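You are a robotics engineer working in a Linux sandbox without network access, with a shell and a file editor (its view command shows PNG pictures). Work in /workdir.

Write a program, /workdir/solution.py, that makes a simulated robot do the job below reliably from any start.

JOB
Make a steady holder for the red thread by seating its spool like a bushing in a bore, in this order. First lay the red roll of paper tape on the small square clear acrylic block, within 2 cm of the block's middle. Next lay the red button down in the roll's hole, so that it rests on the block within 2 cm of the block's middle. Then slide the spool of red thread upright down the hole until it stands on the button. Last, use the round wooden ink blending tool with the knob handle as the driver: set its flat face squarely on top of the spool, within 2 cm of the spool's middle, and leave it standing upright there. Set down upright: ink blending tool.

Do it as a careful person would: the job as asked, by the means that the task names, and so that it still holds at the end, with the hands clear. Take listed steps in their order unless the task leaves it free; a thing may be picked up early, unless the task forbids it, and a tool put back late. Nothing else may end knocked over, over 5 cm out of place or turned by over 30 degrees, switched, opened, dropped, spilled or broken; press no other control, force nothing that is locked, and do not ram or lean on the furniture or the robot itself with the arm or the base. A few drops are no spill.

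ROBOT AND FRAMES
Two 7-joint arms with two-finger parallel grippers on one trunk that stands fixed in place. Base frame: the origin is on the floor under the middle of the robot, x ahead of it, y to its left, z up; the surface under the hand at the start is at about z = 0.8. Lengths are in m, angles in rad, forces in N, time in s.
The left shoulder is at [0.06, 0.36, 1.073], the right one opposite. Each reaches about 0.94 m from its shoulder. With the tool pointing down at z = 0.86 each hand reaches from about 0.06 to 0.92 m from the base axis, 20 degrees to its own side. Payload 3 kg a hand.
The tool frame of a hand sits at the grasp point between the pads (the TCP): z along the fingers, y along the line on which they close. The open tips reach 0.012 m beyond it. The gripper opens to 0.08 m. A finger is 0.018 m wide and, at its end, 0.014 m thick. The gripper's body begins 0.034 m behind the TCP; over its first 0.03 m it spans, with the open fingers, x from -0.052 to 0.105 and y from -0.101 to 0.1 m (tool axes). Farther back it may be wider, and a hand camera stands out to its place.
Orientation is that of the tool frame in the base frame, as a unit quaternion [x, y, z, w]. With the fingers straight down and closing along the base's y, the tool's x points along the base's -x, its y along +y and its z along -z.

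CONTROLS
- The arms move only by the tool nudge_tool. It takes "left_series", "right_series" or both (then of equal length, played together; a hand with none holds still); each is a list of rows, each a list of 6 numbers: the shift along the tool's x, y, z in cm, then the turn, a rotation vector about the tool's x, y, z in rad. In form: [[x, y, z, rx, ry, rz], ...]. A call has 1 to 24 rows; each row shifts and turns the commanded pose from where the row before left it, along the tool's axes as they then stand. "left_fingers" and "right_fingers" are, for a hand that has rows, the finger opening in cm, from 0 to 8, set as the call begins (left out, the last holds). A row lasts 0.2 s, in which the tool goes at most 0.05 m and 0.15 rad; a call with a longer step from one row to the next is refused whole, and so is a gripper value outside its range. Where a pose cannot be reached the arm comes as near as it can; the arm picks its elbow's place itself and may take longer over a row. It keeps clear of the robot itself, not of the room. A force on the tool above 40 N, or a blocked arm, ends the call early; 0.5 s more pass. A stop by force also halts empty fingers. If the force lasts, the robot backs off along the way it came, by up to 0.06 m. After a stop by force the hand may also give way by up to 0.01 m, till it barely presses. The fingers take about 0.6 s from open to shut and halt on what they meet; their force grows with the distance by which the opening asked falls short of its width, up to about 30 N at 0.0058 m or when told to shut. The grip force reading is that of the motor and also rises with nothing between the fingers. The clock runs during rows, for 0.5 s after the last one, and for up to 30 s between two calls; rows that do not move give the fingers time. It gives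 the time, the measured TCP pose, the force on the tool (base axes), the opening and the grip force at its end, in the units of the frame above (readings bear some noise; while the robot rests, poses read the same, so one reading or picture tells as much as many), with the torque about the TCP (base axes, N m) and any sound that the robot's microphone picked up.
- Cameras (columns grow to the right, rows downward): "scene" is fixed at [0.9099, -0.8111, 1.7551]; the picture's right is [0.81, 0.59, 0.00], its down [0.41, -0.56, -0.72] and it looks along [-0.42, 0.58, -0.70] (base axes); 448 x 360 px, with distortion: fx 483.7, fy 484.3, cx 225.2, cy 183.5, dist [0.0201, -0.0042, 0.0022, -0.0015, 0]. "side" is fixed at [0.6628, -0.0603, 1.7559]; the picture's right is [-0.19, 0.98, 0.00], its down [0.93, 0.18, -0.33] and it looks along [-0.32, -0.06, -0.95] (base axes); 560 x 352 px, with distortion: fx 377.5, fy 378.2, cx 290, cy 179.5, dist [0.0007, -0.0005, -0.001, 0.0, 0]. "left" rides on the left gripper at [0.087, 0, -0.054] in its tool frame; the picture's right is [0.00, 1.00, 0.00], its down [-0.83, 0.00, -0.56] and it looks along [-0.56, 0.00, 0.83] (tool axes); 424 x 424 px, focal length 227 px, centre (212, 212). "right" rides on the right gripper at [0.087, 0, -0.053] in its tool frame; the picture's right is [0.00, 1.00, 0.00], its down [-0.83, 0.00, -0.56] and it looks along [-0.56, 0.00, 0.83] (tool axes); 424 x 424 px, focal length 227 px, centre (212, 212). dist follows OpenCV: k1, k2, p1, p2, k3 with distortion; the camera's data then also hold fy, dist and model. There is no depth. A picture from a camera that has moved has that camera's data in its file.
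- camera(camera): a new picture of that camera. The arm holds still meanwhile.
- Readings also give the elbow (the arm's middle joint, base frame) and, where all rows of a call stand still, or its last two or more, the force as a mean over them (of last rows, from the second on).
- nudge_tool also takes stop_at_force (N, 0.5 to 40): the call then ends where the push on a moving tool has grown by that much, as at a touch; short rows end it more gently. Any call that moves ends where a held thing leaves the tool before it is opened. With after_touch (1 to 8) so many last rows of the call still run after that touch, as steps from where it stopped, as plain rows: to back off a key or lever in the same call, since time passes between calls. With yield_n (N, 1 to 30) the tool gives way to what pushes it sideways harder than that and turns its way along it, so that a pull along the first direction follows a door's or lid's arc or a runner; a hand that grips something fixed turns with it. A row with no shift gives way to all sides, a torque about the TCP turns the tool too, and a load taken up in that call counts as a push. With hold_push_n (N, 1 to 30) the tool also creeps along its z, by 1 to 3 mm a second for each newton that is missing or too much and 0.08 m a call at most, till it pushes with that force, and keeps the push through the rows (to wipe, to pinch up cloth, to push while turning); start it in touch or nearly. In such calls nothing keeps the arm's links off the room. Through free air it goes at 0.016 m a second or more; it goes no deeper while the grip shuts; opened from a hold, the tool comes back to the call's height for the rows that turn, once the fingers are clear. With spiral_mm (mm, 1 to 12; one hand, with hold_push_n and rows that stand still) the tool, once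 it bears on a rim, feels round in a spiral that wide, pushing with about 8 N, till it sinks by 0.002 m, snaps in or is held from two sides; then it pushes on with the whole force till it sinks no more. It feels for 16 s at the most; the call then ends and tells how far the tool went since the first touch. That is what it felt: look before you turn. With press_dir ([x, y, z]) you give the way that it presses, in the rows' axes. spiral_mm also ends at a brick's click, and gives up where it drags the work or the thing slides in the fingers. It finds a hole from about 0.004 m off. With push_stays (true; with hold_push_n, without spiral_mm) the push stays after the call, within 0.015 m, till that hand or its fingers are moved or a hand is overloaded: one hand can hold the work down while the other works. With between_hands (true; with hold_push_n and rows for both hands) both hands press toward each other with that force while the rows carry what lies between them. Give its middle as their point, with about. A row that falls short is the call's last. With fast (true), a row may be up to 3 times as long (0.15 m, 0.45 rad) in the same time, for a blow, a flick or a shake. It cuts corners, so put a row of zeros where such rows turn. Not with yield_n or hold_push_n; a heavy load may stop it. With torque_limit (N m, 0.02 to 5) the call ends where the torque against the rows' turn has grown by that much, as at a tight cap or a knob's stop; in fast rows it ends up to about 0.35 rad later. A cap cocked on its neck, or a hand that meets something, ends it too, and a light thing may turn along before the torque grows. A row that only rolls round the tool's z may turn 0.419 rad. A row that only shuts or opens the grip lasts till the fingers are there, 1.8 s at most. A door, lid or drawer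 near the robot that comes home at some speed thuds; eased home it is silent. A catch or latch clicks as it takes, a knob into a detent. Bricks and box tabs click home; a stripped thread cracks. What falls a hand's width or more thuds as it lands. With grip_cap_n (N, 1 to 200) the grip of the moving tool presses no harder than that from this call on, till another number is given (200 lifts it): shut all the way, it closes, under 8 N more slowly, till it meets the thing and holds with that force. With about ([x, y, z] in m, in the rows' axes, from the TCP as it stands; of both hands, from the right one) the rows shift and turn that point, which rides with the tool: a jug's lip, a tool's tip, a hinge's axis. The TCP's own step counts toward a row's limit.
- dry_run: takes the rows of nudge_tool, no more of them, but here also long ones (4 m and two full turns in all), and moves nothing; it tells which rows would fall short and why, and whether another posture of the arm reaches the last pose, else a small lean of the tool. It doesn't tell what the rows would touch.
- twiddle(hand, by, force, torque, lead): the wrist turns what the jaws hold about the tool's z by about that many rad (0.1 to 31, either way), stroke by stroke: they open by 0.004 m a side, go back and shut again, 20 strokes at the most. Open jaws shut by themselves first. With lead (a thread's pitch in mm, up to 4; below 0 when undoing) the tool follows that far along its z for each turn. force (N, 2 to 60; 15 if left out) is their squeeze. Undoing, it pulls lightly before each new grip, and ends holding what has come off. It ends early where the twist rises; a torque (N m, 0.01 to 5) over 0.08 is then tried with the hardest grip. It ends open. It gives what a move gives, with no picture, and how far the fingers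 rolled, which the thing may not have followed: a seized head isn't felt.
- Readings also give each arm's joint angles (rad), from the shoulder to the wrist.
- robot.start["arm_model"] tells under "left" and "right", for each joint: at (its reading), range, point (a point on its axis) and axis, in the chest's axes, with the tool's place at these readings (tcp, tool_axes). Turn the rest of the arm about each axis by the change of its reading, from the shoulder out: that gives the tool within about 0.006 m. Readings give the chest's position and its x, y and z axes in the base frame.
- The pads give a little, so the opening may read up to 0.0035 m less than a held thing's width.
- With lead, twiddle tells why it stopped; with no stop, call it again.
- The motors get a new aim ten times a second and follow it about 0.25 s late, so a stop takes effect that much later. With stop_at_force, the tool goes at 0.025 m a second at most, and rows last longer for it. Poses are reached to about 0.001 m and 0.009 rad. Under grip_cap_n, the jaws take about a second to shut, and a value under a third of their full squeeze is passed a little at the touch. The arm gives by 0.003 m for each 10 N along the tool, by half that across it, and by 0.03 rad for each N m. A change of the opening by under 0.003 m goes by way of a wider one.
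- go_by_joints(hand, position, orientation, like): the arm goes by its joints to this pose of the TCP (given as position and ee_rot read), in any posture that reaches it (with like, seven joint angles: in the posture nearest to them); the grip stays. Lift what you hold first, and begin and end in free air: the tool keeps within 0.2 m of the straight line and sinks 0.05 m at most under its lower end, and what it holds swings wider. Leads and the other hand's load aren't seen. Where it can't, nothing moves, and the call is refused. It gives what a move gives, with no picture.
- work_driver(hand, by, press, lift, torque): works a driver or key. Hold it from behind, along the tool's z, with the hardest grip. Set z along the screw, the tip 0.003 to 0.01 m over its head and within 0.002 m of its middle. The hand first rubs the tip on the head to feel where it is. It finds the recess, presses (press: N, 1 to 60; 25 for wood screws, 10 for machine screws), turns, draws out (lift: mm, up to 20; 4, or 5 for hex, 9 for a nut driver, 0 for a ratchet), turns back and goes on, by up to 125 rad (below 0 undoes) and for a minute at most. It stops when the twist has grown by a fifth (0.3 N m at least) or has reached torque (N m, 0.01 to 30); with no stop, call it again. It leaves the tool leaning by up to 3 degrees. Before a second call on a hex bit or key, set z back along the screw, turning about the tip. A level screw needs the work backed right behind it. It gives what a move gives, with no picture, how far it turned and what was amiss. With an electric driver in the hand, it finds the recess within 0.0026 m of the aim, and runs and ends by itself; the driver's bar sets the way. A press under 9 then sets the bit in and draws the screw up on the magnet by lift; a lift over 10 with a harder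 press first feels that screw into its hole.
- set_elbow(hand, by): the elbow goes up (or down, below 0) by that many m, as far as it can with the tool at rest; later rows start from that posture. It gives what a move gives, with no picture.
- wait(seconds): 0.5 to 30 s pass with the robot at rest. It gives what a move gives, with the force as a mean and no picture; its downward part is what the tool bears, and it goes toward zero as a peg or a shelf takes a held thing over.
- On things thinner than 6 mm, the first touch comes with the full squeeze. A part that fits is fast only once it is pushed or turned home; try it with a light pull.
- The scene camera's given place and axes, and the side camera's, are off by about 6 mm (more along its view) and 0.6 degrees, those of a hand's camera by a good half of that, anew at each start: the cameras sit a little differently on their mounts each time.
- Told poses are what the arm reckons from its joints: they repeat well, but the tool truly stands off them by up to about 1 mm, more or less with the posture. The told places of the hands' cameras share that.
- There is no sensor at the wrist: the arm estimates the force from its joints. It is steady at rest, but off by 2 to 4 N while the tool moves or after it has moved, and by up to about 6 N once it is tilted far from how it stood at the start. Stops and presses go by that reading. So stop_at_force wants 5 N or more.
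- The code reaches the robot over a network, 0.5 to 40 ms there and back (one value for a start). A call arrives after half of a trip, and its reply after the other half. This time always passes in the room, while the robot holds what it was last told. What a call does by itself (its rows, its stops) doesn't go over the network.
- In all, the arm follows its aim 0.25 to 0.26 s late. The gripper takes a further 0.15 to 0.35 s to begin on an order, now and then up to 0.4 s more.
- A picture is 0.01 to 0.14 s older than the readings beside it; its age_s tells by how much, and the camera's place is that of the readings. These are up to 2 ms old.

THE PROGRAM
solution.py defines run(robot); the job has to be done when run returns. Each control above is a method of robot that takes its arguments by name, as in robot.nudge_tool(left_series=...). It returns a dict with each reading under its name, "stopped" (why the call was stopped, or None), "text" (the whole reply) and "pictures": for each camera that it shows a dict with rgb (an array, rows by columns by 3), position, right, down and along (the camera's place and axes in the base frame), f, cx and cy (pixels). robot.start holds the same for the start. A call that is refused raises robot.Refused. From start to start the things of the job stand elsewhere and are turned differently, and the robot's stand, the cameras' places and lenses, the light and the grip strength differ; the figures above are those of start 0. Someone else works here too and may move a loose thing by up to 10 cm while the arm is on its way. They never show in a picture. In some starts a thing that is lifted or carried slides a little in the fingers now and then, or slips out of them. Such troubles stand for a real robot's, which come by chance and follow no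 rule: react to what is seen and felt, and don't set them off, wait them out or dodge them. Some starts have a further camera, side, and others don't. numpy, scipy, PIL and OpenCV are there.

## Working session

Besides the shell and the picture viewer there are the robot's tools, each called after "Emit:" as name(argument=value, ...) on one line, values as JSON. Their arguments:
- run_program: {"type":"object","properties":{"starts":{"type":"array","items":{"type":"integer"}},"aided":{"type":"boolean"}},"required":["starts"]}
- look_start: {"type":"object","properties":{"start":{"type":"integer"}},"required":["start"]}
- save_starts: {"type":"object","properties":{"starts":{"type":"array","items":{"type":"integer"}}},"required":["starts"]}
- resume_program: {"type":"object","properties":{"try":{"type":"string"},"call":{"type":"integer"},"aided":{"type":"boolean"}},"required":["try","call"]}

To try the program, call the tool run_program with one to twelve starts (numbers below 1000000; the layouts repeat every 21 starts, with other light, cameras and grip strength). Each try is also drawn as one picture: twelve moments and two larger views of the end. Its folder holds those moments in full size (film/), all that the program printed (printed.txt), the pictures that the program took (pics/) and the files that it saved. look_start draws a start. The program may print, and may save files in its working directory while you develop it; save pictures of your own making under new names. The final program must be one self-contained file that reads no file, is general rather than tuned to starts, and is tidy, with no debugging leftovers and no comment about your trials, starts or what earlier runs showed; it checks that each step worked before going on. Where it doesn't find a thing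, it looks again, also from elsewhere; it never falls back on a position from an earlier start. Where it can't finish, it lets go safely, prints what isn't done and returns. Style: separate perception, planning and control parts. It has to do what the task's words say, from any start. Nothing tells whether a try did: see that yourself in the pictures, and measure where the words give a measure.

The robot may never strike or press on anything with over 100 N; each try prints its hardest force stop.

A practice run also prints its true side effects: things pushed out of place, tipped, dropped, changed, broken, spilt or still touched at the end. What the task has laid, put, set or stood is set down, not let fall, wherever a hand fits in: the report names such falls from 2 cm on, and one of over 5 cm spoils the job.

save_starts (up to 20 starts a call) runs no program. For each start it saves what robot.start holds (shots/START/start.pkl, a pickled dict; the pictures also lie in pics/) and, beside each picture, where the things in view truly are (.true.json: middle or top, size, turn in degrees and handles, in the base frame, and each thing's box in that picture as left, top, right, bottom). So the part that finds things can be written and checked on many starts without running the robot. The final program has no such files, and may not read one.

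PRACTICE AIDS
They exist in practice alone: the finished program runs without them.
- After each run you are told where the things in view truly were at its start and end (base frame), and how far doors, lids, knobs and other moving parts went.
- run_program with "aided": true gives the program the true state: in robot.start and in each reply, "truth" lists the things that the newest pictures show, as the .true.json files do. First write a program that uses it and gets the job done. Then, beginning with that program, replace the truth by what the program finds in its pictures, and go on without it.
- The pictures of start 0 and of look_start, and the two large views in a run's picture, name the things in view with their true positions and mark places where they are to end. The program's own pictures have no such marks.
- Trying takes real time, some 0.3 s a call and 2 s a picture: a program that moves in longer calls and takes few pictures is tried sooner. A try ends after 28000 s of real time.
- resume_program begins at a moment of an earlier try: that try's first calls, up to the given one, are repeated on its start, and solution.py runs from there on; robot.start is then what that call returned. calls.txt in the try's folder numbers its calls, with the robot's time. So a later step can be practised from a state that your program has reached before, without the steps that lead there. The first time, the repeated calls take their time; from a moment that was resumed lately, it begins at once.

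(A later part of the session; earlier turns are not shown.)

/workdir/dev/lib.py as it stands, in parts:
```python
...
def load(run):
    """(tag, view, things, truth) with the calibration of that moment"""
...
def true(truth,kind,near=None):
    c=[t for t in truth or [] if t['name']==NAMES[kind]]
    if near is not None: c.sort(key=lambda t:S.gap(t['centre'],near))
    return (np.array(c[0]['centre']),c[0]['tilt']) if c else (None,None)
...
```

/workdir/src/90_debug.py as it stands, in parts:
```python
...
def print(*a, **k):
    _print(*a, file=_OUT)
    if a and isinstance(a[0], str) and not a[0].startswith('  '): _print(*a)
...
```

```bash
cd /workdir; cat dev/src_v5/50_bench.py; cat shots/0/*.true.json | head -80; ls shots/0 shots/0/pics; ls runs | tail -20
```

```text
# =====================================================================================
# Looking and handling
# =====================================================================================

SURVEY_ROUNDS = 3   # different ways of looking over the table
MOST_SURVEYS = 10
MOST_PICKS = 12
HEADROOM = 10 * MM  # between the empty hand and the tallest thing


class Bench:
    """The two arms and what is known of the things on the table."""

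    def __init__(self, robot):
        self.arms = {side: Arm(robot, side) for side in ("left", "right")}
        self.reaches = {side: arm.reach for side, arm in self.arms.items()}
        self.busy = None    # the side of the arm that is over the table while the other is parked
        self.things = {}    # shape: body, as last seen
        self.traces = {}    # shape: the point near which a thing went missing
        self.homes = {}     # shape: where a thing last stood on the table
        self.leads = {shape: [] for shape in SHAPES}  # further places where a thing may be
        self.touched = set()  # shapes that have been handled and so may have fallen
        self.block = None   # the middle of the block's top face
        self.block_leads = []
        self.surveys = 0

    def others(self, shape):
        return [body for body in self.things.values() if body.shape is not shape]

    def spots_for(self, shape):
        taken = [body.middle for body in self.others(shape)] + ([] if self.block is None else [self.block])
        return free_spots(self.homes.get(shape), taken)

    # ----- moving -----

    def safe_height(self, arm):
        """The height of the TCP at which the empty hand passes over everything."""
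        tallest = max([TABLE_Z + TOOL.height] + [body.top[2] for body in self.things.values()])
        hang = max(tip_depth(0.6), arm.aim.position[2] - hand_points(arm.aim, 0.0)[:, 2].min())
        return tallest + hang + HEADROOM

    def go(self, arm, pose, opening=None):
        if arm.load is None:
            if arm.wound_up:
                arm.travel(easy_pose(arm.side), self.safe_height(arm))
                arm.unwind()
            arm.travel(pose, self.safe_height(arm), opening)
        else:
            arm.move(*carry_route(arm.reach, arm.aim, pose, arm.load, self.others(arm.load.shape)))

    def use(self, side):
        """An arm, with the other one out of its way."""
        if self.busy != side:
            for other in self.arms.values():
                if other.side != side:
                    self.go(other, parking_pose(other.side))
            self.busy = side
        return self.arms[side]

    def park(self):
        for arm in self.arms.values():
            self.go(arm, parking_pose(arm.side))

    def look_from(self, arm, pose):
        """A view from a pose, or from as near to it as the arm comes."""
        with suppress(OutOfReach):
            self.go(arm, pose, WIDE_OPEN)
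        return arm.look()

    def arm_to_see(self, point, exactly=False):
        """The arm that best shows a point from several sides."""
        def merit(side):
            reach = self.reaches[side]
            count = len(survey_vantages(reach, point, reach.bearing(point), 0.0))
            return count > 1 and (self.arms[side].camera.calibrated or not exactly), side == self.busy, count
        return self.use(max(self.arms, key=merit))

    def views_round(self, point):
        """Views of the table round a point, from different sides."""
        arm = self.arm_to_see(point)
        poses = survey_vantages(arm.reach, point, arm.reach.bearing(point), self.safe_height(arm), 0.14)
        return [self.look_from(arm, pose) for pose in poses]

    # ----- finding -----

    def survey(self, round_, shapes, block=False):
        """Look over the whole table with both hands and note where the things seem to be."""
        self.surveys += 1
        if self.surveys > MOST_SURVEYS:
            return
        views = []
        arms = sorted(self.arms.values(), key=lambda arm: arm.side != self.busy)
        self.busy = None
        for stations in zip(*(survey_stations(arm.side, round_) for arm in arms)):
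            for arm, station in zip(arms, stations):
                self.go(arm, station, 0.0)
            views += [arm.look() for arm in arms]
        for shape in shapes:
            self.leads[shape] = self.leads_in(views, shape)[:3]
            self.follow_lead(shape)
        if block:
            self.block_leads = rank_blocks(views)[:4]

    def leads_in(self, views, shape):
        """Likely places of a thing, except where another thing was seen more surely."""
        return [lead for lead in rank(views, shape, shape in self.touched)
                if not any(gap(lead.middle, other.middle) < 15 * MM and other.score > lead.score
                           for other in self.others(shape))]

    def follow_lead(self, shape):
        if self.leads[shape]:
            self.things[shape] = self.leads[shape].pop(0)

    def lose(self, body):
        """Note that a thing is not where it was thought to be."""
        self.things.pop(body.shape, None)
        self.traces[body.shape] = at_height(body.middle, TABLE_Z)

    def whereabouts(self, shape):
        """The likeliest place of a thing. One that is missing is sought near by, then everywhere."""
        if shape not in self.things and shape in self.traces:
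            leads = self.leads_in(self.views_round(self.traces.pop(shape)), shape)
            self.leads[shape][:0] = [lead for lead in leads[:2] if lead.score > shape.least_score - 0.05]
        if shape not in self.things:
            self.follow_lead(shape)
        for round_ in range(SURVEY_ROUNDS):
            if shape not in self.things:
                self.survey(round_, [shape])
        if shape not in self.things:
            raise Trouble(f"the {shape.name} is nowhere to be seen")
        return self.things[shape]

    def find_block(self):
        """Find the block and confirm it from close by."""
        if self.block is not None:
            self.block_leads.insert(0, Block(self.block, 1.0))
        for round_ in range(SURVEY_ROUNDS):
            if not self.block_leads:
                self.survey(round_, [], block=True)
            while self.block_leads:
                lead = self.block_leads.pop(0).middle
                sightings = [block for view in self.views_round(lead) for block in search_blocks(view, lead, 0.12)[:1]]
                best = max(sightings, key=lambda block: block.score, default=None)
                agreeing = [block.middle for block in sightings if gap(block.middle, best.middle) < 15 * MM]
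                if len(agreeing) > 1 and best.score > 0.75:
                    self.block = np.mean(agreeing, axis=0) + UP * (BLOCK_HEIGHT / 2 + 2 * MM)
                    return self.block
        raise Trouble("the small acrylic block is nowhere to be seen")

    def calibrate(self, arm):
        """Find how an arm's camera sits on its mount by viewing one thing from all round."""
        tours = [(body, calibration_tour(arm.reach, body, self.safe_height(arm)))
                 for body in self.things.values() if body.shape is not TOOL and not body.lying]
        body, tour = max(tours, key=lambda option: len(option[1]) - (option[0].shape is BUTTON), default=(None, []))
        if len(tour) < 4:
            raise Trouble(f"the {arm.side} camera has nothing to be calibrated on")
        views, others = [], self.others(body.shape)
        for pose in tour:
            views.append(self.look_from(arm, pose))
            seen = recognise(views[-1], body, others)
            if seen is None:
                return self.lose(body)
            if gap(seen.foot, body.foot) > 20 * MM:
                return self.note(seen)
        arm.camera.calibrated = all(arm.camera.calibrate([(view, fit(view, body, 14, others)) for view in views])
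                                    for _ in range(2))
        if not arm.camera.calibrated:
            self.note(seen)

    def note(self, body):
        self.things[body.shape] = body

    def measure(self, arm, guess, heading=None):
        """A thing's exact place from two sides, and the views; None if it is not near the guess."""
        others = self.others(guess.shape)
        heading = arm.aim.heading if heading is None else heading
        summit = at_height(guess.middle, max(guess.top[2], guess.middle[2]))
        views = []
        for pose in survey_vantages(arm.reach, summit, heading, self.safe_height(arm)):
            views.append(self.look_from(arm, pose))
            for earlier in views[:-1]:
                body = triangulate([earlier, views[-1]], guess, others)
                if body is not None:
                    self.note(body)
                    return body, [earlier, views[-1]]
        return None, views

    def confirm(self, guess):
        """Measure a thing with the arm that sees it best; one that is not near the guess is noted as lost."""
        body, views = self.measure(self.arm_to_see(guess.foot, exactly=True), guess)
        if body is None:
            self.lose(guess)
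        return body, views

    # ----- handling -----

    def plan(self, body, foot, sides, clutter=None):
        """The next transfer by one of the arms on a thing's way to a place, and the body as it is then taken.

        A lying thing is stood up first; one that no single arm can bring there goes by way of a free spot.
        """
        reaches = {side: self.reaches[side] for side in sides}
        others, spots = self.others(body.shape), self.spots_for(body.shape)
        if body.lying:
            return plan_righting(reaches, body, spots, others)
        goals = chain([foot], relay_spots(self.reaches, body.shape, foot, spots, others))
        plans = (plan_transfer(reaches, body, goal, others, self.busy, clutter) for goal in goals)
        return next(filter(None, plans), None), body

    def fetch(self, shape, foot):
        """Pick a thing up to bring its foot to a place; gives the arm and the pose for that place."""
        measured, refuted = [], []  # places where it was seen from close by, and where it was not
        for _ in range(MOST_PICKS):
            guess = self.whereabouts(shape)
            plan = self.plan(guess, foot, self.arms)[0]
            if plan is None:
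                self.things.pop(shape)
                continue
            arm = self.use(plan.side)
            if not arm.camera.calibrated:
                self.calibrate(arm)
                continue
            body, views = self.measure(arm, guess, plan.pick.heading)
            if body is None:
                self.lose(guess)
                if any(gap(guess.middle, point) < 20 * MM for point in refuted):
                    self.traces.pop(shape)
                refuted.append(guess.middle)
                continue
            if body.ground < TABLE_Z + 1.5 * MM:
                body = body.moved(UP * (TABLE_Z - body.ground))
            if not body.lying and body.ground < TABLE_Z + 6 * MM:
                self.homes[shape] = body.foot
            plan, body = self.plan(body, foot, [arm.side], clutter_round(views[0], body))
            again = any(gap(body.foot, point) < 2 * MM for point in measured)
            measured.append(body.foot)
            if plan is not None and self.grasp(arm, body, plan.pick, again):
                if plan.foot is foot:
                    return arm, plan.place
                self.release(arm, self.set_down(arm, plan.place, plan.foot))
        raise Trouble(f"the {shape.name} could not be picked up")

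    def grasp(self, arm, body, pose, again):
        """Close the fingers round a measured thing; False if that fails or if it seems to have gone.

        One that has again been measured in the same place is taken to be there, and the fingers keep closer to it.
        """
        shape = body.shape
        summit = body.ground + (2 * shape.radius if body.lying else shape.height)
        opening = shape.grip_width + FINGER_ROOM * (0.6 if again else 1.0)
        self.go(arm, pose.at_least(summit + tip_depth(pose.lean) + 10 * MM), opening)
        arm.settle(pose.position, within=0.6 * MM)
        if not again:
            still = fit(arm.look(), body, 4, self.others(shape))
            if gap(still.foot, body.foot) > 3 * MM or still.score < 0.6 * shape.least_score:
                return False
        self.touched.add(shape)
        closed = self.reach_down(arm, pose, shape is BUTTON) and arm.set_opening(0.0)
        if closed and abs(arm.opening - shape.grip_width) < 3 * MM:
            closing = arm.axes[:, 1]
            arm.take(body.moved(closing * ((arm.tcp - body.point(shape.grip_height)) @ closing)))
            self.things.pop(shape)
            return True
        arm.reach.setbacks.append(pose)
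        self.let_go(arm, shape)
        return False

    def reach_down(self, arm, pose, to_ground):
        """Bring the open fingers down to a grip pose; False if they land on something before.

        For a flat thing the fingertips feel for the ground and then just clear it.
        """
        height = pose.position[2]
        if not arm.lower(height + 4 * MM, beyond=0.0, step=4 * MM):
            arm.settle(pose.position, within=0.6 * MM)
            if not to_ground:
                arm.lower(height, beyond=0.0, step=1 * MM)
            elif arm.lower(height, beyond=7 * MM, step=0.3 * MM):
                arm.play([arm.aim.moved(0.6 * MM * UP)] * (1 + DWELL_ROWS))
        return -3.5 * MM < arm.tcp[2] - height < 2 * MM

    def let_go(self, arm, shape):
        """Open the fingers and draw the hand straight up."""
        arm.load = None
        arm.set_opening(shape.grip_width + FINGER_ROOM)
        arm.move(arm.aim.at_least(self.safe_height(arm)))

    def bring(self, arm, place, foot):
        """Move the load's foot exactly to a point, with the hand turned as in place."""
        self.go(arm, replace(place, position=foot - place.axes @ arm.load.foot))
        arm.settle(foot, arm.load.foot)

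    def set_down(self, arm, place, foot, start=PASSING_GAP):
        """Lower the load over a point, from start above it, till it touches; gives it as it then stands."""
        self.bring(arm, place, foot + start * UP)
        arm.touch_down(arm.tcp[2] - (arm.carried[0].foot - foot)[2])
        return Body(arm.load.shape, at_height(arm.carried[0].foot, foot[2]), score=1.0)

    def release(self, arm, body):
        self.note(body)
        self.let_go(arm, body.shape)

    def set_aside(self, shape):
        spot = self.spots_for(shape)[0]
        arm, place = self.fetch(shape, spot)
        self.release(arm, self.set_down(arm, place, spot))

    def put_back(self):
        """Set whatever is held down on a free spot."""
        for arm in self.arms.values():
            for body in arm.carried:
                arm.adopt_pose()
                for spot in self.spots_for(body.shape):
                    place = best_grip(arm.reach, Body(body.shape, spot), arm.aim.lean, self.others(body.shape),
                                      near=arm.aim.heading)[1]
                    if place is not None:
                        self.release(arm, self.set_down(arm, place, spot))
                        break
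shots/0:
pics
start.pkl

shots/0/pics:
000_left.json
000_left.png
000_left.true.json
000_right.json
000_right.png
000_right.true.json
000_scene.json
000_scene.png
000_scene.true.json
000_side.json
000_side.png
000_side.true.json
055_start131
056_start131
057_start131
058_start131
059_start131
060_start131
060_start132
061_start131
062_start0
062_start11
062_start12
062_start13
062_start14
062_start17
062_start19
062_start21
062_start24
062_start3
062_start30
062_start9cat: 'shots/0/*.true.json': No such file or directory
```

```bash
cd /workdir; python3 -c "
import json
d=json.load(open('shots/0/pics/000_scene.true.json'))
for t in (d if isinstance(d,list) else d.get('things',d)): print(t)
"; for s in 0 3 9 11 13 14 17 19 21 24 30; do echo == $s; head -c 2600 runs/062_start$s/printed.txt; done; ls runs/048_start131
```

```text
{'name': 'red paper tape roll', 'centre': [0.353, -0.225, 0.807], 'size': [0.042, 0.04, 0.015], 'yaw': -166.0, 'tilt': 0, 'foot_top_z': [0.8, 0.815], 'box': [180, 220, 197, 237]}
{'name': 'small acrylic block', 'centre': [0.662, -0.058, 0.809], 'size': [0.048, 0.048, 0.01], 'yaw': -75.0, 'tilt': 0, 'foot_top_z': [0.804, 0.814], 'box': [316, 232, 339, 252]}
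{'name': 'button', 'centre': [0.532, -0.38, 0.802], 'size': [0.022, 0.021, 0.004], 'yaw': 92.0, 'tilt': 0, 'foot_top_z': [0.8, 0.804], 'box': [202, 305, 212, 314]}
{'name': 'thread spool', 'centre': [0.443, 0.155, 0.821], 'size': [0.028, 0.028, 0.043], 'yaw': 37.0, 'tilt': 0, 'foot_top_z': [0.8, 0.843], 'box': [290, 150, 300, 166]}
{'name': 'ink blending tool', 'centre': [0.366, 0.137, 0.832], 'size': [0.032, 0.032, 0.065], 'yaw': 111.0, 'tilt': 0, 'foot_top_z': [0.8, 0.865], 'box': [264, 139, 274, 161]}
{'name': 'large acrylic block', 'centre': [0.605, 0.225, 0.806], 'size': [0.084, 0.064, 0.012], 'yaw': -82.0, 'tilt': 0, 'foot_top_z': [0.8, 0.812], 'box': [340, 157, 371, 184]}
{'name': 'cream note card', 'centre': [0.705, 0.225, 0.8], 'size': [0.089, 0.064, 0.0], 'yaw': -87.0, 'tilt': 0, 'foot_top_z': [0.8, 0.8], 'box': [372, 174, 404, 201]}
{'name': 'white background card', 'centre': [0.62, 0.35, 0.8], 'size': [0.075, 0.1, 0.0], 'yaw': -94.0, 'tilt': 0, 'foot_top_z': [0.8, 0.8], 'box': [357, 139, 399, 165]}
{'name': 'blue ink pad lid', 'centre': [0.805, 0.225, 0.812], 'size': [0.075, 0.052, 0.011], 'yaw': -95.0, 'tilt': 0, 'foot_top_z': [0.807, 0.818], 'box': [409, 186, 440, 212]}
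{'name': 'blue ink pad', 'centre': [0.805, 0.225, 0.807], 'size': [0.075, 0.052, 0.014], 'yaw': -95.0, 'tilt': 0, 'foot_top_z': [0.8, 0.813], 'box': [409, 199, 438, 214]}
{'name': 'button', 'centre': [0.505, -0.25, 0.802], 'size': [0.022, 0.021, 0.004], 'yaw': -90.0, 'tilt': 0, 'foot_top_z': [0.8, 0.804], 'box': [227, 261, 236, 269]}
{'name': 'noel stamp', 'centre': [0.785, 0.32, 0.813], 'size': [0.05, 0.03, 0.026], 'yaw': -100.0, 'tilt': 0, 'foot_top_z': [0.8, 0.826], 'box': [420, 166, 440, 185]}
{'name': 'teal sparkle pen', 'centre': [0.577, -0.415, 0.806], 'size': [0.011, 0.011, 0.139], 'yaw': 92.0, 'tilt': 90, 'foot_top_z': [0.8, 0.811], 'box': [202, 306, 234, 346]}
{'name': 'fine-tip glue bottle', 'centre': [0.505, -0.45, 0.812], 'size': [0.024, 0.024, 0.061], 'yaw': -90.0, 'tilt': 90, 'foot_top_z': [0.8, 0.824], 'box': [164, 312, 187, 333]}
{'name': 'glue nozzle', 'centre': [0.545, -0.45, 0.812], 'size': [0.018, 0.018, 0.033], 'yaw': -90.0, 'tilt': 90, 'foot_top_z': [0.803, 0.821], 'box': [182, 326, 198, 339]}
{'name': 'silver sparkle pen', 'centre': [0.614, -0.418, 0.806], 'size': [0.011, 0.011, 0.139], 'yaw': 95.0, 'tilt': 90, 'foot_top_z': [0.8, 0.811], 'box': [216, 315, 246, 358]}
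== 0
inhand [0.     0.026  0.     0.5236 0.2618]
roll | | F 0 -2 1 | r 0,0 y-166 t0 w 52.0
w 0.016 load [-0.0006 -0.0001  0.0271]
land | -0.6 -0.1 -0.2 | F 2 -2 1 | r 3,-0 y-166 t0 sp t30 x-2.7 v1 h0.4 w 16.0
F12 a30 x-0.6 | -0.7 -0.2 -0.6 | F 2 -2 10 | r 3,-0 y-166 t0 sp t31 x-3.1 v1 h-0.4 w 16.0
F18 a30 x-0.6 | -0.7 -0.5 -0.8 | F 1 -3 16 | r 3,-0 y-166 t0 sp t31 x-3.1 v1 h-0.4 w 16.0
F24 a30 x-0.6 | 0.7 -0.5 -2.7 | F 4 0 22 | r 3,-0 y-166 t0 sp t36 x-2.6 v-0 h-0.4 w 16.0
F30 a30 x-0.6 | 2.3 -0.4 -5.7 | F 8 -1 22 | r 2,-0 y-166 t0 sp t43 x-2.6 v-0 h-0.7 w 16.0
F33 a30 x-0.6 | 1.6 -0.6 -8.5 | F 10 0 23 | r 0,-1 y-166 t0 sp t50 x-3.4 v-0 h0.2 w 16.0
released | 2.2 -1.4 31.8 | F 1 -2 -1 | r 0,-1 y-166 t0 sp t50 x-2.4 v-0 h0.2 w 44.0
== 3
inhand [18.      0.026   0.      0.5236  0.2618]
roll | | F 1 -2 -1 | r -0,0 y-82 t0 w 52.4
w 0.0161 load [-0.0002  0.0001  0.0253]
land | -0.3 0.6 5.1 | F 2 -1 2 | r 1,1 y-82 t0 sp t30 x-3.7 v0 h1.4 w 16.1
F12 a30 x-0.6 | -0.5 0.5 4.8 | F 2 0 5 | r 1,1 y-82 t0 sp t30 x-4.6 v0 h0.4 w 16.1
F18 a30 x-0.6 | -0.8 0.7 4.2 | F 3 -2 12 | r -0,0 y-82 t0 sp t30 x-3.7 v0 h0.4 w 16.1
F24 a30 x-0.6 | -1.0 0.7 4.1 | F 3 -3 16 | r -0,0 y-82 t0 sp t31 x-4.0 v0 h0.6 w 16.1
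F30 a30 x-0.6 | -0.4 0.8 3.2 | F 5 -4 19 | r -0,0 y-82 t0 sp t33 x-4.6 v0 h0.0 w 16.1
F33 a30 x-0.6 | 1.5 1.0 -0.0 | F 5 -5 21 | r -0,1 y-82 t0 sp t41 x-4.9 v-0 h0.8 w 16.1
F33 a30 x-0.6 | 0.8 1.1 -1.9 | F 8 -3 22 | r -1,1 y-83 t0 sp t45 x-6.0 v-0 h-0.2 w 16.1
released | 0.7 1.0 38.0 | F -1 -1 2 | r -2,1 y-82 t0 sp t46 x-5.2 v-0 h1.1 w 44.1
== 9
inhand [0.     0.026  0.     0.3491 0.5934]
roll | | F 1 0 -1 | r 0,-0 y68 t0 w 52.1
w 0.016 load [-0.0001  0.      0.0257]
land | -1.0 0.3 0.2 | F -1 1 1 | r 2,1 y67 t0 sp t20 x-2.9 v-0 h-0.2 w 16.0
F12 a20 x-0.4 | -1.0 -0.3 -0.6 | F -1 4 12 | r 2,-0 y67 t0 sp t20 x-2.9 v-0 h-0.2 w 16.0
F18 a20 x-0.4 | -1.0 -0.7 -0.8 | F 0 7 21 | r 2,-1 y67 t0 sp t21 x-2.3 v0 h-1.0 w 16.0
F24 a20 x-0.4 | -0.6 -0.8 -0.6 | F 0 6 25 | r 2,-1 y67 t0 sp t21 x-2.3 v0 h-1.0 w 16.0
F30 a20 x-0.4 | -0.4 -1.3 -0.8 | F 1 6 29 | r 2,-1 y67 t0 sp t21 x-2.3 v0 h-1.0 w 16.0
F33 a20 x-0.4 | -0.1 -1.7 -1.5 | F 1 6 36 | r 2,-1 y67 t0 sp t22 x-2.7 v0 h-0.9 w 16.0
F33 a20 x-0.4 | -0.1 -1.8 -1.4 | F 1 1 28 | r 2,-1 y67 t0 sp t22 x-2.7 v0 h-0.9 w 16.0
F32 a20 x0.6 | 0.4 -1.8 -2.0 | F -1 0 33 | r 2,-1 y67 t0 sp t24 x-2.4 v0 h-0.6 w 16.0
F32 a20 x1.6 | 1.1 -1.7 -2.0 | F -3 -3 28 | r 2,-1 y67 t0 sp t25 x-2.8 v0 h-0.4 w 16.0
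F32 a20 x-0.4 | 1.0 -1.6 -2.2 | F 2 -3 33 | r 2,-1 y67 t0 sp t25 x-2.8 v0 h-0.4 w 16.0
F32 a20 x-1.4 | 0.3 -1.2 -2.2 | F 6 -4 30 | r 1,-1 y67 t0 sp t25 x-1.5 v-0 h-0.4 w 16.0
F32 a20 x-2.4 | -0.5 -1.0 -2.4 | F 9 -3 34 | r 1,-1 y67 t0 sp t25 x-2.8 v0 h-0.4 w 16.0
F32 a20 x-0.4 | -0.8 -0.8 -2.4 | F 5 -4 29 | r 1,-1 y67 t0 sp t25 x-2.8 v0 h-0.4 w 16.0
F32 a23 x-0.4 | -0.9 -0.7 -2.6 | F 2 -3 30 | r -1,-0 y67 t0 sp t28 x-1.5 v0 h-0.9 w 16.0
F32 a26 x-0.4 | -0.6 -0.1 -3.6 | F 2 -5 29 | r -1,-0 y67 t0 sp t33 x-2.2 v1 h-1.0 w 16.0
F32 a28 x-0.4 | 0.1 0.0 -4.9 | F 5 -6 28 | r -1,1 y67 t0 sp t40 x-2.1 v0 h-0.4 w 16.0
F32 a31 x-0.4 | 0.9 0.5 -6.7 | F 5 -3 26 | r -1,1 y68 t0 sp t48 x-2.9 v-0 h-0.4 w 16.0
F32 a34 x-0.4 STOP | 1.2 2.0 -6.6 | F -1 -1 2 | r -1,2 y67 t0 sp t49 x-3.6 v1 h-0.1 w 16.0
released | 1.3 2.4 33.4 | F -1 1 0 | r -1,3 y67 t0 sp t50 x-2.5 v0 h0.2 w 44.1
== 11
inhand [0.     0.026  1.     0.5585 0.7854]
roll | | F -1 1 0 | r 0,-0 y178 t0 w 51.9
w 0.0159 load [0.0002 0.     0.0257]
land | -1.3 0.1 -0.1 | F -2 1 2 | r 2,1 y178 t0 sp t32 x-2.8 v-0 h-0.2 w 15.9
F12 a32 x-0.6 | -0.9 0.1 -0.3 | F 0 0 8 | r 2,1 y178 t0 sp t32 x-2.8 v-0 h-0.2 w 15.9
F18 a32 x-0.6 | -1.0 0.2 -0.5 | F 1 -2 14 | r 2,1 y178 t0 sp t32 x-2.8 v-0 h-0.2 w 15.9
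F24 a32 x-0.6 | -1.1 0.5 -0.4 | F 1 -1 17 | r 2,1 y178 t0 sp t33 x-3.1 v-0 h0.0 w 15.9
F30 a32 x-0.6 | -1.1 0.7 -0.7 | F 2 -2 23 | r 2,2 y178 t0 sp t33 x-3.1 v-0 h-1.0 w 15.9
F33 a32 x-0.6 | -1.1 0.9 -0.9 | F 2 -1 28 | r 2,2 y178 t0 sp t34 x-3.5 v-0 h-0.8 w 15.9
F33 a32 x-0.6 | -1.1 0.8 -1.3 | F 3 -2 30 | r 2,2 y178 t0 sp t34 x-3.5 v-0 h-0.8 w 15.9
F32 a32 x0.4 | -1.0 1.0 -1.4 | F 0 -1 32 | r 2,2 y177 t0 sp t34 x-2.5 v0 h-0.8 w 16.0
F32 a32 x1.4 | -0.8 1.0 -1.5 | F -4 0 31 | r 2,2 y177 t0 sp t34 x-2.5 v0 h-0.8 w 16.0
F32 a32 x-0.6 | -0.8 0.9 -1.6 | F -1 1 31 | r 2,2 y177 t0 sp t34 x-2.5 v0 h-0.8 w 16.0
F32 a32 x-1.6 STOP | -0.6 0.8 -0.5 | F 0 0 4 | r 3,2 y176 t0 sp t34 x-3.5 v-0 h0.2 w 16.0
F32 a32 x-2.6 | -2.0 1.5 -0.7 | F 2 0 10 | r 0,2 y176 t0 sp t33 x-2.2 v0 h0.0 w 15.9
F32 a32 x-0.6 | -1.7 1.6 -0.9 | F -2 0 13 | r 0,2 y176 t0 sp t33 x-2.2 v0 h0.0 w 15.9
F32 a35 x-0.6 | -1.7 1.8 -0.9 | F -2 2 21 | r 0,2 y176 t0 sp t36 x-1.8 v-0 h-0.4 w 15.9
F32 a37 x-0.6 | -1.5 1.6 0.2 | F -1 1 30 | r 1,2 y176 t1 sp t38 x-2.4 v-0 h1.1 w 15.9
F32 a40 x-0.6 | -0.7 1.7 1.2 | F -2 2 34 | r 1,2 y176 t4 sp t41 x-2.0 v-1 h1.8 w 15.9
F32 a42 x-0.6 STOP | 0.4 1.5 2.1 | F 0 0 4 | r 3,2 y176 t0 sp t42 x-1.7 v0 h2.1 w 15.9
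F32 a45 x-0.6 | 0.4 1.5 3.9 | F 1 0 19 | r 3,2 y176 t0 sp t43 x-2.0 v0 h4.3 w 15.9
released | -0.3 1.5 43.3 | F -1 0 1 | r 10,1 y176 t0 sp t5 x-3.2 v1 h-0.4 w 43.9
== 13
inhand [18.      0.041   0.      0.2618  0.4887]
roll | | F 1 1 0 | r -0,-0 y54 t0 w 51.4
w 0.0269 load [-0.0002  0.0001  0.0401]
land | -0.4 0.1 4.6 | F 2 0 1 | r -0,-0 y54 t0 sp t15 x-1.4 v0 h0.3 w 26.7
F12 a15 x-0.3 | -0.7 0.3 4.5 | F 3 -1 7 | r -0,-0 y54 t0 sp t15 x-1.4 v0 h0.3 w 26.7
F18 a15 x-0.3 | -0.9 0.4 4.4 | F 3 -1 13 | r -0,1 y54 t0 sp t15 x-2.1 v-1 h0.3 w 26.7
F24 a15 x-0.3 | -0.9 0.6 4.3 | F 4 -2 18 | r -0,1 y54 t0 sp t16 x-2.8 v-0 h-0.6 w 26.7
F30 a15 x-0.3 | -0.1 1.0 3.8 | F 6 -2 25 | r -0,1 y54 t0 sp t17 x-2.2 v0 h-0.5 w 26.7
F33 a15 x-0.3 | 1.8 2.8 0.2 | F 9 2 23 | r -1,0 y54 t0 sp t24 x-3.7 v1 h-0.6 w 26.9
F33 a15 x-0.3 | 0.4 -1.3 -10.4 | F 4 2 7 | r -17,-5 y55 t0 sp t50 x-4.1 v1 h0.2 w 26.7
released | 0.3 -1.3 30.2 | F 1 1 -1 | r -18,-5 y53 t0 sp t51 x-3.7 v2 h1.5 w 43.7
== 14
rock [0 0]
roll | | F 0 0 0 | r -0,-0 y-168 t0 w 52.0
w 0.0268 load [ 0.0006 -0.0001  0.0412]
land | -0.5 -0.0 -0.5 | F -2 0 2 | r -0,-0 y-168 t0 sp t0 x0.0 v0 h-0.5 w 26.8
released | 0.7 -0.1 39.4 | F 0 2 -1 | r -0,-0 y-168 t0 sp t1 x-0.4 v0 h-0.4 w 43.7
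touch | 6.2 0.3 41.9 | F 0 1 -1 | r -0,-0 y-168 t0 sp t0 x0.0 v0 h-0.5 w 0.0
F12 a0 x6.0 | 5.9 0.2 41.7 | F 2 3 6 | r -0,-0 y-168 t0 sp t0 x0.0 v0 h-0.5 w 0.0
F20 a0 x6.0 | 5.5 -0.3 41.8 | F 4 4 15 | r -1,-0 y-168 t0 sp t0 x0.0 v0 h-0.5 w 0.0
F26 a0 x6.0 | 5.3 -0.6 41.7 | F 3 4 23 | r -1,-1 y-168 t0 sp t0 x0.0 v0 h-0.5 w 0.0
F30 a0 x6.0 | 4.9 -0.9 41.7 | F 5 5 32 | r -2,-1 y-168 t0 sp t0 x0.0 v0 h-0.5 w 0.0
F30 a0 x6.0 | 5.0 -1.0 41.6 | F 2 5 28 | r -2,-1 y-168 t0 sp t0 x0.0 v0 h-0.5 w 0.0
F30 a0 x7.6 | 5.3 -1.0 41.5 | F -2 3 31 | r -2,-1 y-168 t0 sp t1 x-0.4 v0 h-0.4 w 0.0
F30 a0 x9.2 | 6.5 -0.8 41.6 | F -8 2 26 | r -1,-1 y-168 t1 sp t1 x0.6 v0 h-0.4 w 0.0
F30 a0 x10.8 | 8.0 -1.0 41.6 | F -10 2 30 | r -0,-2 y-168 t1 sp t2 x0.2 v0 h-0.4 w 0.0
F30 a0 x12.4 | 10.0 -0.9 41.5 | F -10 1 29 | r 2,-2 y-168 t2 sp t2 x0.2 v0 h-0.4 w 0.0
F30 a0 x14.0 | 12.1 -0.9 41.7 | F -12 2 32 | r 4,-2 y-168 t2 sp t2 x0.2 v0 h-0.4 w 0.0
F30 a0 x15.6 | 15.1 -0.8 42.0 | F -11 1 31 | r 6,-1 y-168 t2 sp t3 x-0.1 v0 h-0.4 w 0.0
F30 a0 x17.2 | 16.6 -0.5 41.9 | F -12 0 31 | r 8,-1 y-168 t2 sp t3 x-0.1 v0 h-0.4 w 0.0
F30 a0 x18.8 | 18.8 -0.3 41.8 | F -12 1 31 | r 10,-1 y-168 t2 sp t3 x-0.1 v0 h-0.4 w 0.0
F30 a0 x20.4 | 20.8 0.1 42.1 | F -11 1 27 | r 11,-1 y-168 t2 sp t4 x0.5 v0 h-0.4 w 0.0
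F30 a0 x22.0 | 21.8 0.3 42.0 | F -11 1 30 | r 13,-1 y-168 t2 sp t3 x-0.1 v0 h-0.4 w 0.0
F30 a0 x23.6 | 23.2 0.1 41.8 | F -10 2 31 | r 15,-0 y-168 t2 sp t3 x-0.1 v0 h-0.4 w 0.0
F30 a0 x25.2 | 25.3 -0.0 42.0 | F -10 1 29 | r 17,-0 y-168 t2 sp t3 x-0.1 v0 h-0.4 w 0.0
F30 a0 x26.8 | 26.6 -0.2 42.0 | F -10 3 32 | r 18,-1 y-168 t2 sp t3 x-0.1 v0 h-0.4 w 0.0
F30 a0 x28.4 | 29.6 0.0 42.1 | F -10 2 30 | r 20,-1 y-168 t2 sp t4 x0.5 v0 h-0.4 w 0.0
F30 a0 x30.0 | 30.2 -0.0 41.8 | F -9 3 30 | r 22,-1 y-168 t2 sp t3 x-0.1 v0 h-0.4 w 0.0
released | 31.3 -0.6 81.9 | F 1 2 0 | r 23,-1 y-168 t0 sp t1 x-0.4 v0 h-0.4 w 43.4
== 17
rock [ 0.     -0.0007]
roll | | F -1 3 -2 | r -0,0 y77 t0 w 52.0
w 0.0267 load [-0.0004 -0.      0.0413]
land | -0.4 -0.2 -0.1 | F 3 0 0 | r -0,0 y77 t0 sp t0 x0.0 v0 h-0.5 w 26.7
released | -0.4 -0.4 39.6 | F 2 1 -2 | r -0,0 y77 t0 sp t0 x0.0 v0 h-0.5 w 43.7
touch | 6.4 0.6 41.8 | F 2 0 0 | r -0,0 y77 t0 sp t0 x0.0 v0 h-0.5 w 0.0
F12 a0 x6.0 | 5.9 -0.5 41.9 | F 5 2 8 | r -1,-1 y77 t0 sp t0 x0.0 v0 h-0.5 w 0.0
F20 a0 x6.0 | 5.4 -0.8 41.8 | F 7 4 17 | r -1,-1 y77 t0 sp t0 x0.0 v0 h-0.5 w 0.0
F26 a0 x6.0 | 5.1 -1.1 41.9 | F 7 3 25 | r -2,-1 y77 t0 sp t0 x0.0 v0 h-0.5 w 0.0
F30 a0 x6.0 | 5.1 -1.2 41.8 | F 7 4 30 | r -2,-1 y77 t0 sp t0 x0.0 v0 h-0.5 w 0.0
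F30 a0 x6.0 | 4.9 -1.2 41.8 | F 6 2 30 | r -2,-1 y77 t0 sp t0 x0.0 v0 h-0.5 w 0.0
F30 a0 x7.6 | 5.3 -1.0 41.8 | F 2 0 28 | r -2,-1 y77 t0 sp t1 x-0.4 v0 h-0.4 w 0.0
F30 a0 x9.2 | 6.3 -0.8 41.6 | F -3 -1 27 | r -1,-1 y77 t1 sp t1 x-0.4 v0 h-0.4 w 0.0
F30 a0 x10.8 | 8.3 -0.6 41.7 | F -5 -2 28 | r 0,-1 y77 t2 sp t2 x0.5 v-1 h-0.4 w 0.0
F30 a0 x12.4 | 10.2 -0.3 41.5 | F -6 -1 30 | r 1,-2 y77 t2 sp t2 x0.2 v0 h-0.4 w 0.0
F30 a0 x14.0 | 12.0 -0.5 41.8 | F -7 -1 31 | r 3,-1 y77 t2 sp t2 x0.2 v0 h-0.4 w 0.0
F30 a0 x15.6 | 14.5 -0.6 41.8 | F -6 -1 30 | r 5,-2 y77 t2 sp t2 x0.2 v0 h-0.4 w 0.0
F30 a0 x17.2 | 16.5 -0.3 41.8 | F -7 -2 30 | r 7,-1 y77 t2 sp t3 x0.8 v0 h-0.4 w 0.0
F30 a0 x18.8 | 18.4 0.1 41.8 | F -8 -2 30 | r 9,-1 y77 t2 sp t3 x-0.1 v0 h-0.4 w 0.0
F30 a0 x20.4 | 20.1 0.0 41.6 | F -9 -1 32 | r 11,-0 y77 t2 sp t2 x0.5 v-1 h-0.4 w 0.0
F30 a0 x22.0 | 22.4 0.3 41.7 | F -8 1 27 | r 13,-1 y77 t2 sp t3 x-0.1 v0 h-0.4 w 0.0
F30 a0 x23.6 | 23.5 -0.5 41.7 | F -8 1 30 | r 14,-1 y77 t2 sp t2 x0.5 v-1 h-0.4 w 0.0
F30 a0 x25.2 | 25.0 -0.1 41.6 | F -9 0 31 | r 17,-1 y77 t2 sp t2 x0.2 v0 h-0.4 w 0.0
F30 a0 x26.8 | 26.9 -0.0 41.8 | F -9 0 29 | r 19,-1 y77 t2 sp t3 x-0.1 v0 h-0.4 w 0.0
F30 a0 x28.4 | 28.0 -0.0 41.7 | F -8 -1 32 | r 20,-0 y77 t2 sp t2 x0.2 v0 h-0.4 w 0.0
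F30 a0 x30.0 | 30.2 -0.1 41.9 | F -8 1 30 | r 22,-1 y77 t2 sp t3 x-0.1 v0 h-0.4 w 0.0
released | 31.0 -0.0 82.5 | F 1 1 -1 | r 23,-1 y77 t0 sp t0 x0.0 v0 h-0.5 w 43.7
== 19
rock [18  0]
roll | | F 2 -2 0 | r -0,1 y-78 t0 w 51.5
w 0.027 load [ 0.0001 -0.0001  0.0416]
land | 0.1 -0.4 -0.4 | F 0 -1 0 | r -0,1 y-78 t0 sp t0 x0.1 v-1 h-0.5 w 27.0
released | -0.1 -0.5 38.9 | F 3 -3 0 | r -0,1 y-78 t0 sp t1 x-0.4 v0 h-0.4 w 43.9
touch | 6.4 -0.3 42.4 | F 0 -2 0 | r -0,1 y-78 t0 sp t0 x0.0 v0 h-0.5 w 0.0
F12 a0 x6.0 | 5.4 -0.8 42.1 | F 4 -1 11 | r -1,0 y-78 t0 sp t0 x0.1 v-1 h-0.5 w 0.0
F20 a0 x6.0 | 5.3 -0.9 42.0 | F 5 2 18 | r -1,-1 y-78 t0 sp t0 x0.0 v0 h-0.5 w 0.0
F26 a0 x6.0 | 4.9 -1.0 42.0 | F 7 1 28 | r -1,-1 y-78 t0 sp t0 x0.0 v0 h-0.5 w 0.0
F30 a0 x6.0 | 4.6 -0.9 42.1 | F 7 -1 29 | r -1,-1 y-78 t0 sp t0 x0.0 v0 h-0.5 w 0.0
F30 a0 x6.0 | 4.6 -1.0 42.0 | F 4 0 30 | r -2,-1 y-78 t0 sp t0 x1.0 v0 h-0.5 w 0.0
F30 a0 x7.6 | 5.3 -0.9 42.0 | F -2 -3 27 | r -1,-1 y-78 t1 sp t1 x-0.4 v0 h-0.4 w 0.0
F30 a0 x9.2 | 5.9 -1.0 41.8 | F -4 -4 29 | r -1,-1 y-78 t1 sp t1 x-0.4 v0 h-0.4 w 0.0
F30 a0 x10.8 | 7.7 -1.0 41.9 | F -8 -2 29 | r -0,-0 y-78 t2 sp t2 x0.2 v0 h-0.4 w 0.0
F30 a0 x12.4 | 9.9 -0.9 42.1 | F -8 -3 31 | r 2,-0 y-78 t2 sp t2 x0.2 v0 h-0.4 w 0.0
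F30 a0 x14.0 | 12.1 -0.5 42.3 | F -10 -3 28 | r 4,-0 y-78 t2 sp t3 x-0.1 v0 h-0.4 w 0.0
F30 a0 x15.6 | 14.4 -0.2 42.1 | F -8 -3 33 | r 6,0 y-78 t2 sp t3 x0.9 v0 h-0.4 w 0.0
F30 a0 x17.2 | 16.8 -0.2 42.3 | F -9 -1 28 | r 9,0 y-78 t2 sp t3 x-0.1 v0 h-0.4 w 0.0
F30 a0 x18.8 | 18.8 0.1 42.3 | F -9 -2 31 | r 11,1 y-78 t2 sp t2 x0.2 v0 h-0.4 w 0.0
F30 a0 x20.4 | 20.5 0.2 42.3 | F -10 -3 29 | r 12,1 y-78 t2 sp t2 x1.2 v0 h-0.4 w 0.0
F30 a0 x22.0 | 21.8 0.2 41.9 | F -9 -4 32 | r 14,1 y-78 t2 sp t2 x0.2 v0 h-0.4 w 0.0
F30 a0 x23.6 | 24.0 0.3 42.1 | F -9 -1 28 | r 16,1 y-78 t2 sp t2 x0.4 v-1 h-0.4 w 0.0
F30 a0 x25.2 | 25.5 -0.0 42.0 | F -10 -1 30 | r 18,0 y-78 t2 sp t2 x0.2 v0 h-0.4 w 0.0
F30 a0 x26.8 | 26.8 -0.4 42.2 | F -9 -1 30 | r 19,1 y-78 t2 sp t2 x0.2 v0 h-0.4 w 0.0
F30 a0 x28.4 | 28.6 0.1 42.2 | F -7 -1 29 | r 21,1 y-78 t2 sp t2 x0.2 v0 h-0.4 w 0.0
F30 a0 x30.0 | 29.9 -0.2 41.9 | F -9 -2 31 | r 22,1 y-78 t2 sp t2 x0.4 v-1 h-0.4 w 0.0
released | 30.6 -1.4 81.8 | F 1 -1 0 | r 24,0 y-78 t0 sp t0 x0.0 v0 h-0.5 w 44.6
== 21
rock [ 1.8e+01 -7.0e-04]
roll | | F 1 1 -1 | r -0,-0 y-166 t0 w 52.4
w 0.0269 load [0.0002 0.0001 0.041 ]
land | -0.8 -1.3 0.2 | F 1 -1 0 | r -0,-0 y-166 t0 sp t0 x-0.6 v-1 h0.5 w 26.9
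released | -0.6 -0.8 39.7 | F 1 1 -3 | r -0,-0 y-166 t0 sp t4 x-1.5 v0 h-0.4 w 43.7
touch | 5.6 -0.3 42.7 | F 1 1 0 | r -0,-0 y-166 t0 sp t4 x-1.5 v0 h-0.4 w 0.0
F12 a0 x6.0 | 5.4 -0.9 42.4 | F 1 0 5 | r -0,-0 y-166 t0 sp t3 x-1.1 v0 h-0.4 w 0.0
F20 a0 x6.0 | 5.1 -1.3 42.1 | F 0 -2 14 | r -0,-0 y-166 t0 sp t3 x-0.7 v-1 h-0.4 w 0.0
F26 a0 x6.0 | 4.9 -1.7 41.9 | F 0 -2 23 | r -0,-0 y-166 t0 sp t2 x-0.4 v-1 h-0.4 w 0.0
F30 a0 x6.0 | 4.7 -1.8 42.0 | F 2 -2 28 | r -0,-0 y-166 t0 sp t2 x-1.3 v-1 h-0.4 w 0.0
F30 a0 x6.0 | 4.8 -1.7 42.0 | F 2 1 28 | r -0,-0 y-166 t0 sp t2 x-1.3 v-1 h-0.4 w 0.0
F30 a0 x7.6 | 5.4 -1.5 41.6 | F -1 1 30 | r -0,-0 y-166 t0 sp t3 x-0.7 v-1 h-0.4 w 0.0
F30 a0 x9.2 | 7.0 -1.1 41.7 | F -5 -1 26 | r 1,-1 y-166 t1 sp t4 x-1.5 v0 h-0.4 w 0.0
F30 a0 x10.8 | 8.1 -1.4 41.8 | F -7 -1 32 | r 2,-0 y-166 t1 sp t4 x-1.1 v-1 h-0.4 w 0.0
F30 a0 x12.4 | 10.6 -0.9 42.1 | F -7 -3 32 | r 3,-1 y-166 t2 sp t5 x-0.9 v0 h-0.4 w 0.0
F30 a0 x14.0 | 13.4 -0.7 41.9 | F -9 -5 30 | r 5,-0 y-166 t2 sp t5 x-0.6 v-1 h-0.4 w 0.0
F30 a0 x15.6 | 15.4 -0.4 42.3 | F -9 -4 31 | r 7,1 y-166 t2 sp t5 x-0.6 v-1 h-0.4 w 0.0
F30 a0 x17.2 | 17.1 -0.4 42.1 | F -7 -3 29 | r 9,0 y-166 t2 sp t5 x-0.6 v-1 h-0.4 w 0.0
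F30 a0 x18.8 | 19.2 -0.1 42.4 | F -8 -3 30 | r 11,1 y-166 t2 sp t6 x-0.9 v-1 h-0.3 w 0.0
F30 a0 x20.4 | 19.6 0.1 42.1 | F -7 -2 30 | r 12,2 y-166 t2 sp t5 x-0.6 v-1 h-0.4 w 0.0
F30 a0 x22.0 | 22.1 0.3 42.2 | F -10 -4 30 | r 14,1 y-166 t2 sp t5 x-0.6 v-1 h-0.4 w 0.0
F30 a0 x23.6 | 23.7 0.1 42.3 | F -8 -2 31 | r 15,2 y-166 t2 sp t5 x-0.6 v-1 h-0.4 w 0.0
F30 a0 x25.2 | 25.8 0.4 42.5 | F -9 -4 32 | r 17,2 y-166 t2 sp t6 x-0.9 v-1 h-0.3 w 0.0
F30 a0 x26.8 | 27.4 0.4 42.2 | F -8 -3 30 | r 18,2 y-166 t2 sp t6 x-0.9 v-1 h-0.3 w 0.0
F30 a0 x28.4 | 28.9 0.4 42.5 | F -6 -2 29 | r 20,2 y-166 t2 sp t6 x-0.9 v-1 h-0.3 w 0.0
F30 a0 x30.0 | 30.1 0.0 42.4 | F -7 -1 32 | r 22,1 y-166 t2 sp t5 x-0.6 v-1 h-0.4 w 0.0
released | 31.1 -0.4 82.7 | F 1 -2 -2 | r 23,2 y-166 t0 sp t4 x-1.5 v0 h-0.4 w 44.2
== 24
fall [ 0.      0.1745 -0.0005]
roll | | F 2 1 0 | r -0,-1 y-82 t0 w 52.1
w 0.0268 load [-0.0003 -0.0001  0.0416]
land | -0.5 0.3 0.4 | F 2 -1 1 | r -0,-1 y-82 t0 sp t9 x-0.2 v1 h-0.2 w 26.8
F10 a10 x-0.5 | -0.7 0.6 0.1 | F 2 -2 5 | r -0,-1 y-82 t1 sp t10 x-0.6 v1 h-0.1 w 26.8
F12 a10 x-0.5 | -1.0 0.6 -0.5 | F 3 -1 9 | r 1,-1 y-82 t0 sp t10 x-2.6 v1 h-1.1 w 26.8
released | -0.3 0.3 39.6 | F 3 -1 -2 | r 1,-1 y-81 t0 sp t10 x-1.7 v-0 h-0.1 w 43.8
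== 30
fall [ 0.      0.4189 -0.0005]
roll | | F 2 -1 -1 | r -0,0 y68 t0 w 52.2
w 0.0266 load [-0.0007 -0.0001  0.0407]
land | 0.2 -0.5 -1.2 | F 1 -1 -1 | r 1,-0 y68 t0 sp t27 x-3.4 v0 h-0.1 w 26.6
F10 a24 x-0.5 | 0.2 -0.5 -1.5 | F 3 -1 7 | r 1,-0 y68 t0 sp t27 x-3.4 v0 h-0.1 w 26.2
F12 a24 x-0.5 | 1.0 -0.8 -2.6 | F 7 3 16 | r 0,-1 y68 t0 sp t30 x-3.5 v1 h-0.6 w 26.2
released | 1.7 -0.6 37.7 | F 2 -1 -1 | r 1,-0 y68 t0 sp t114 x6.6 v-3 h14.7 w 44.4
calls.txt
film
film.png
pics
printed.txt
solution.py
```

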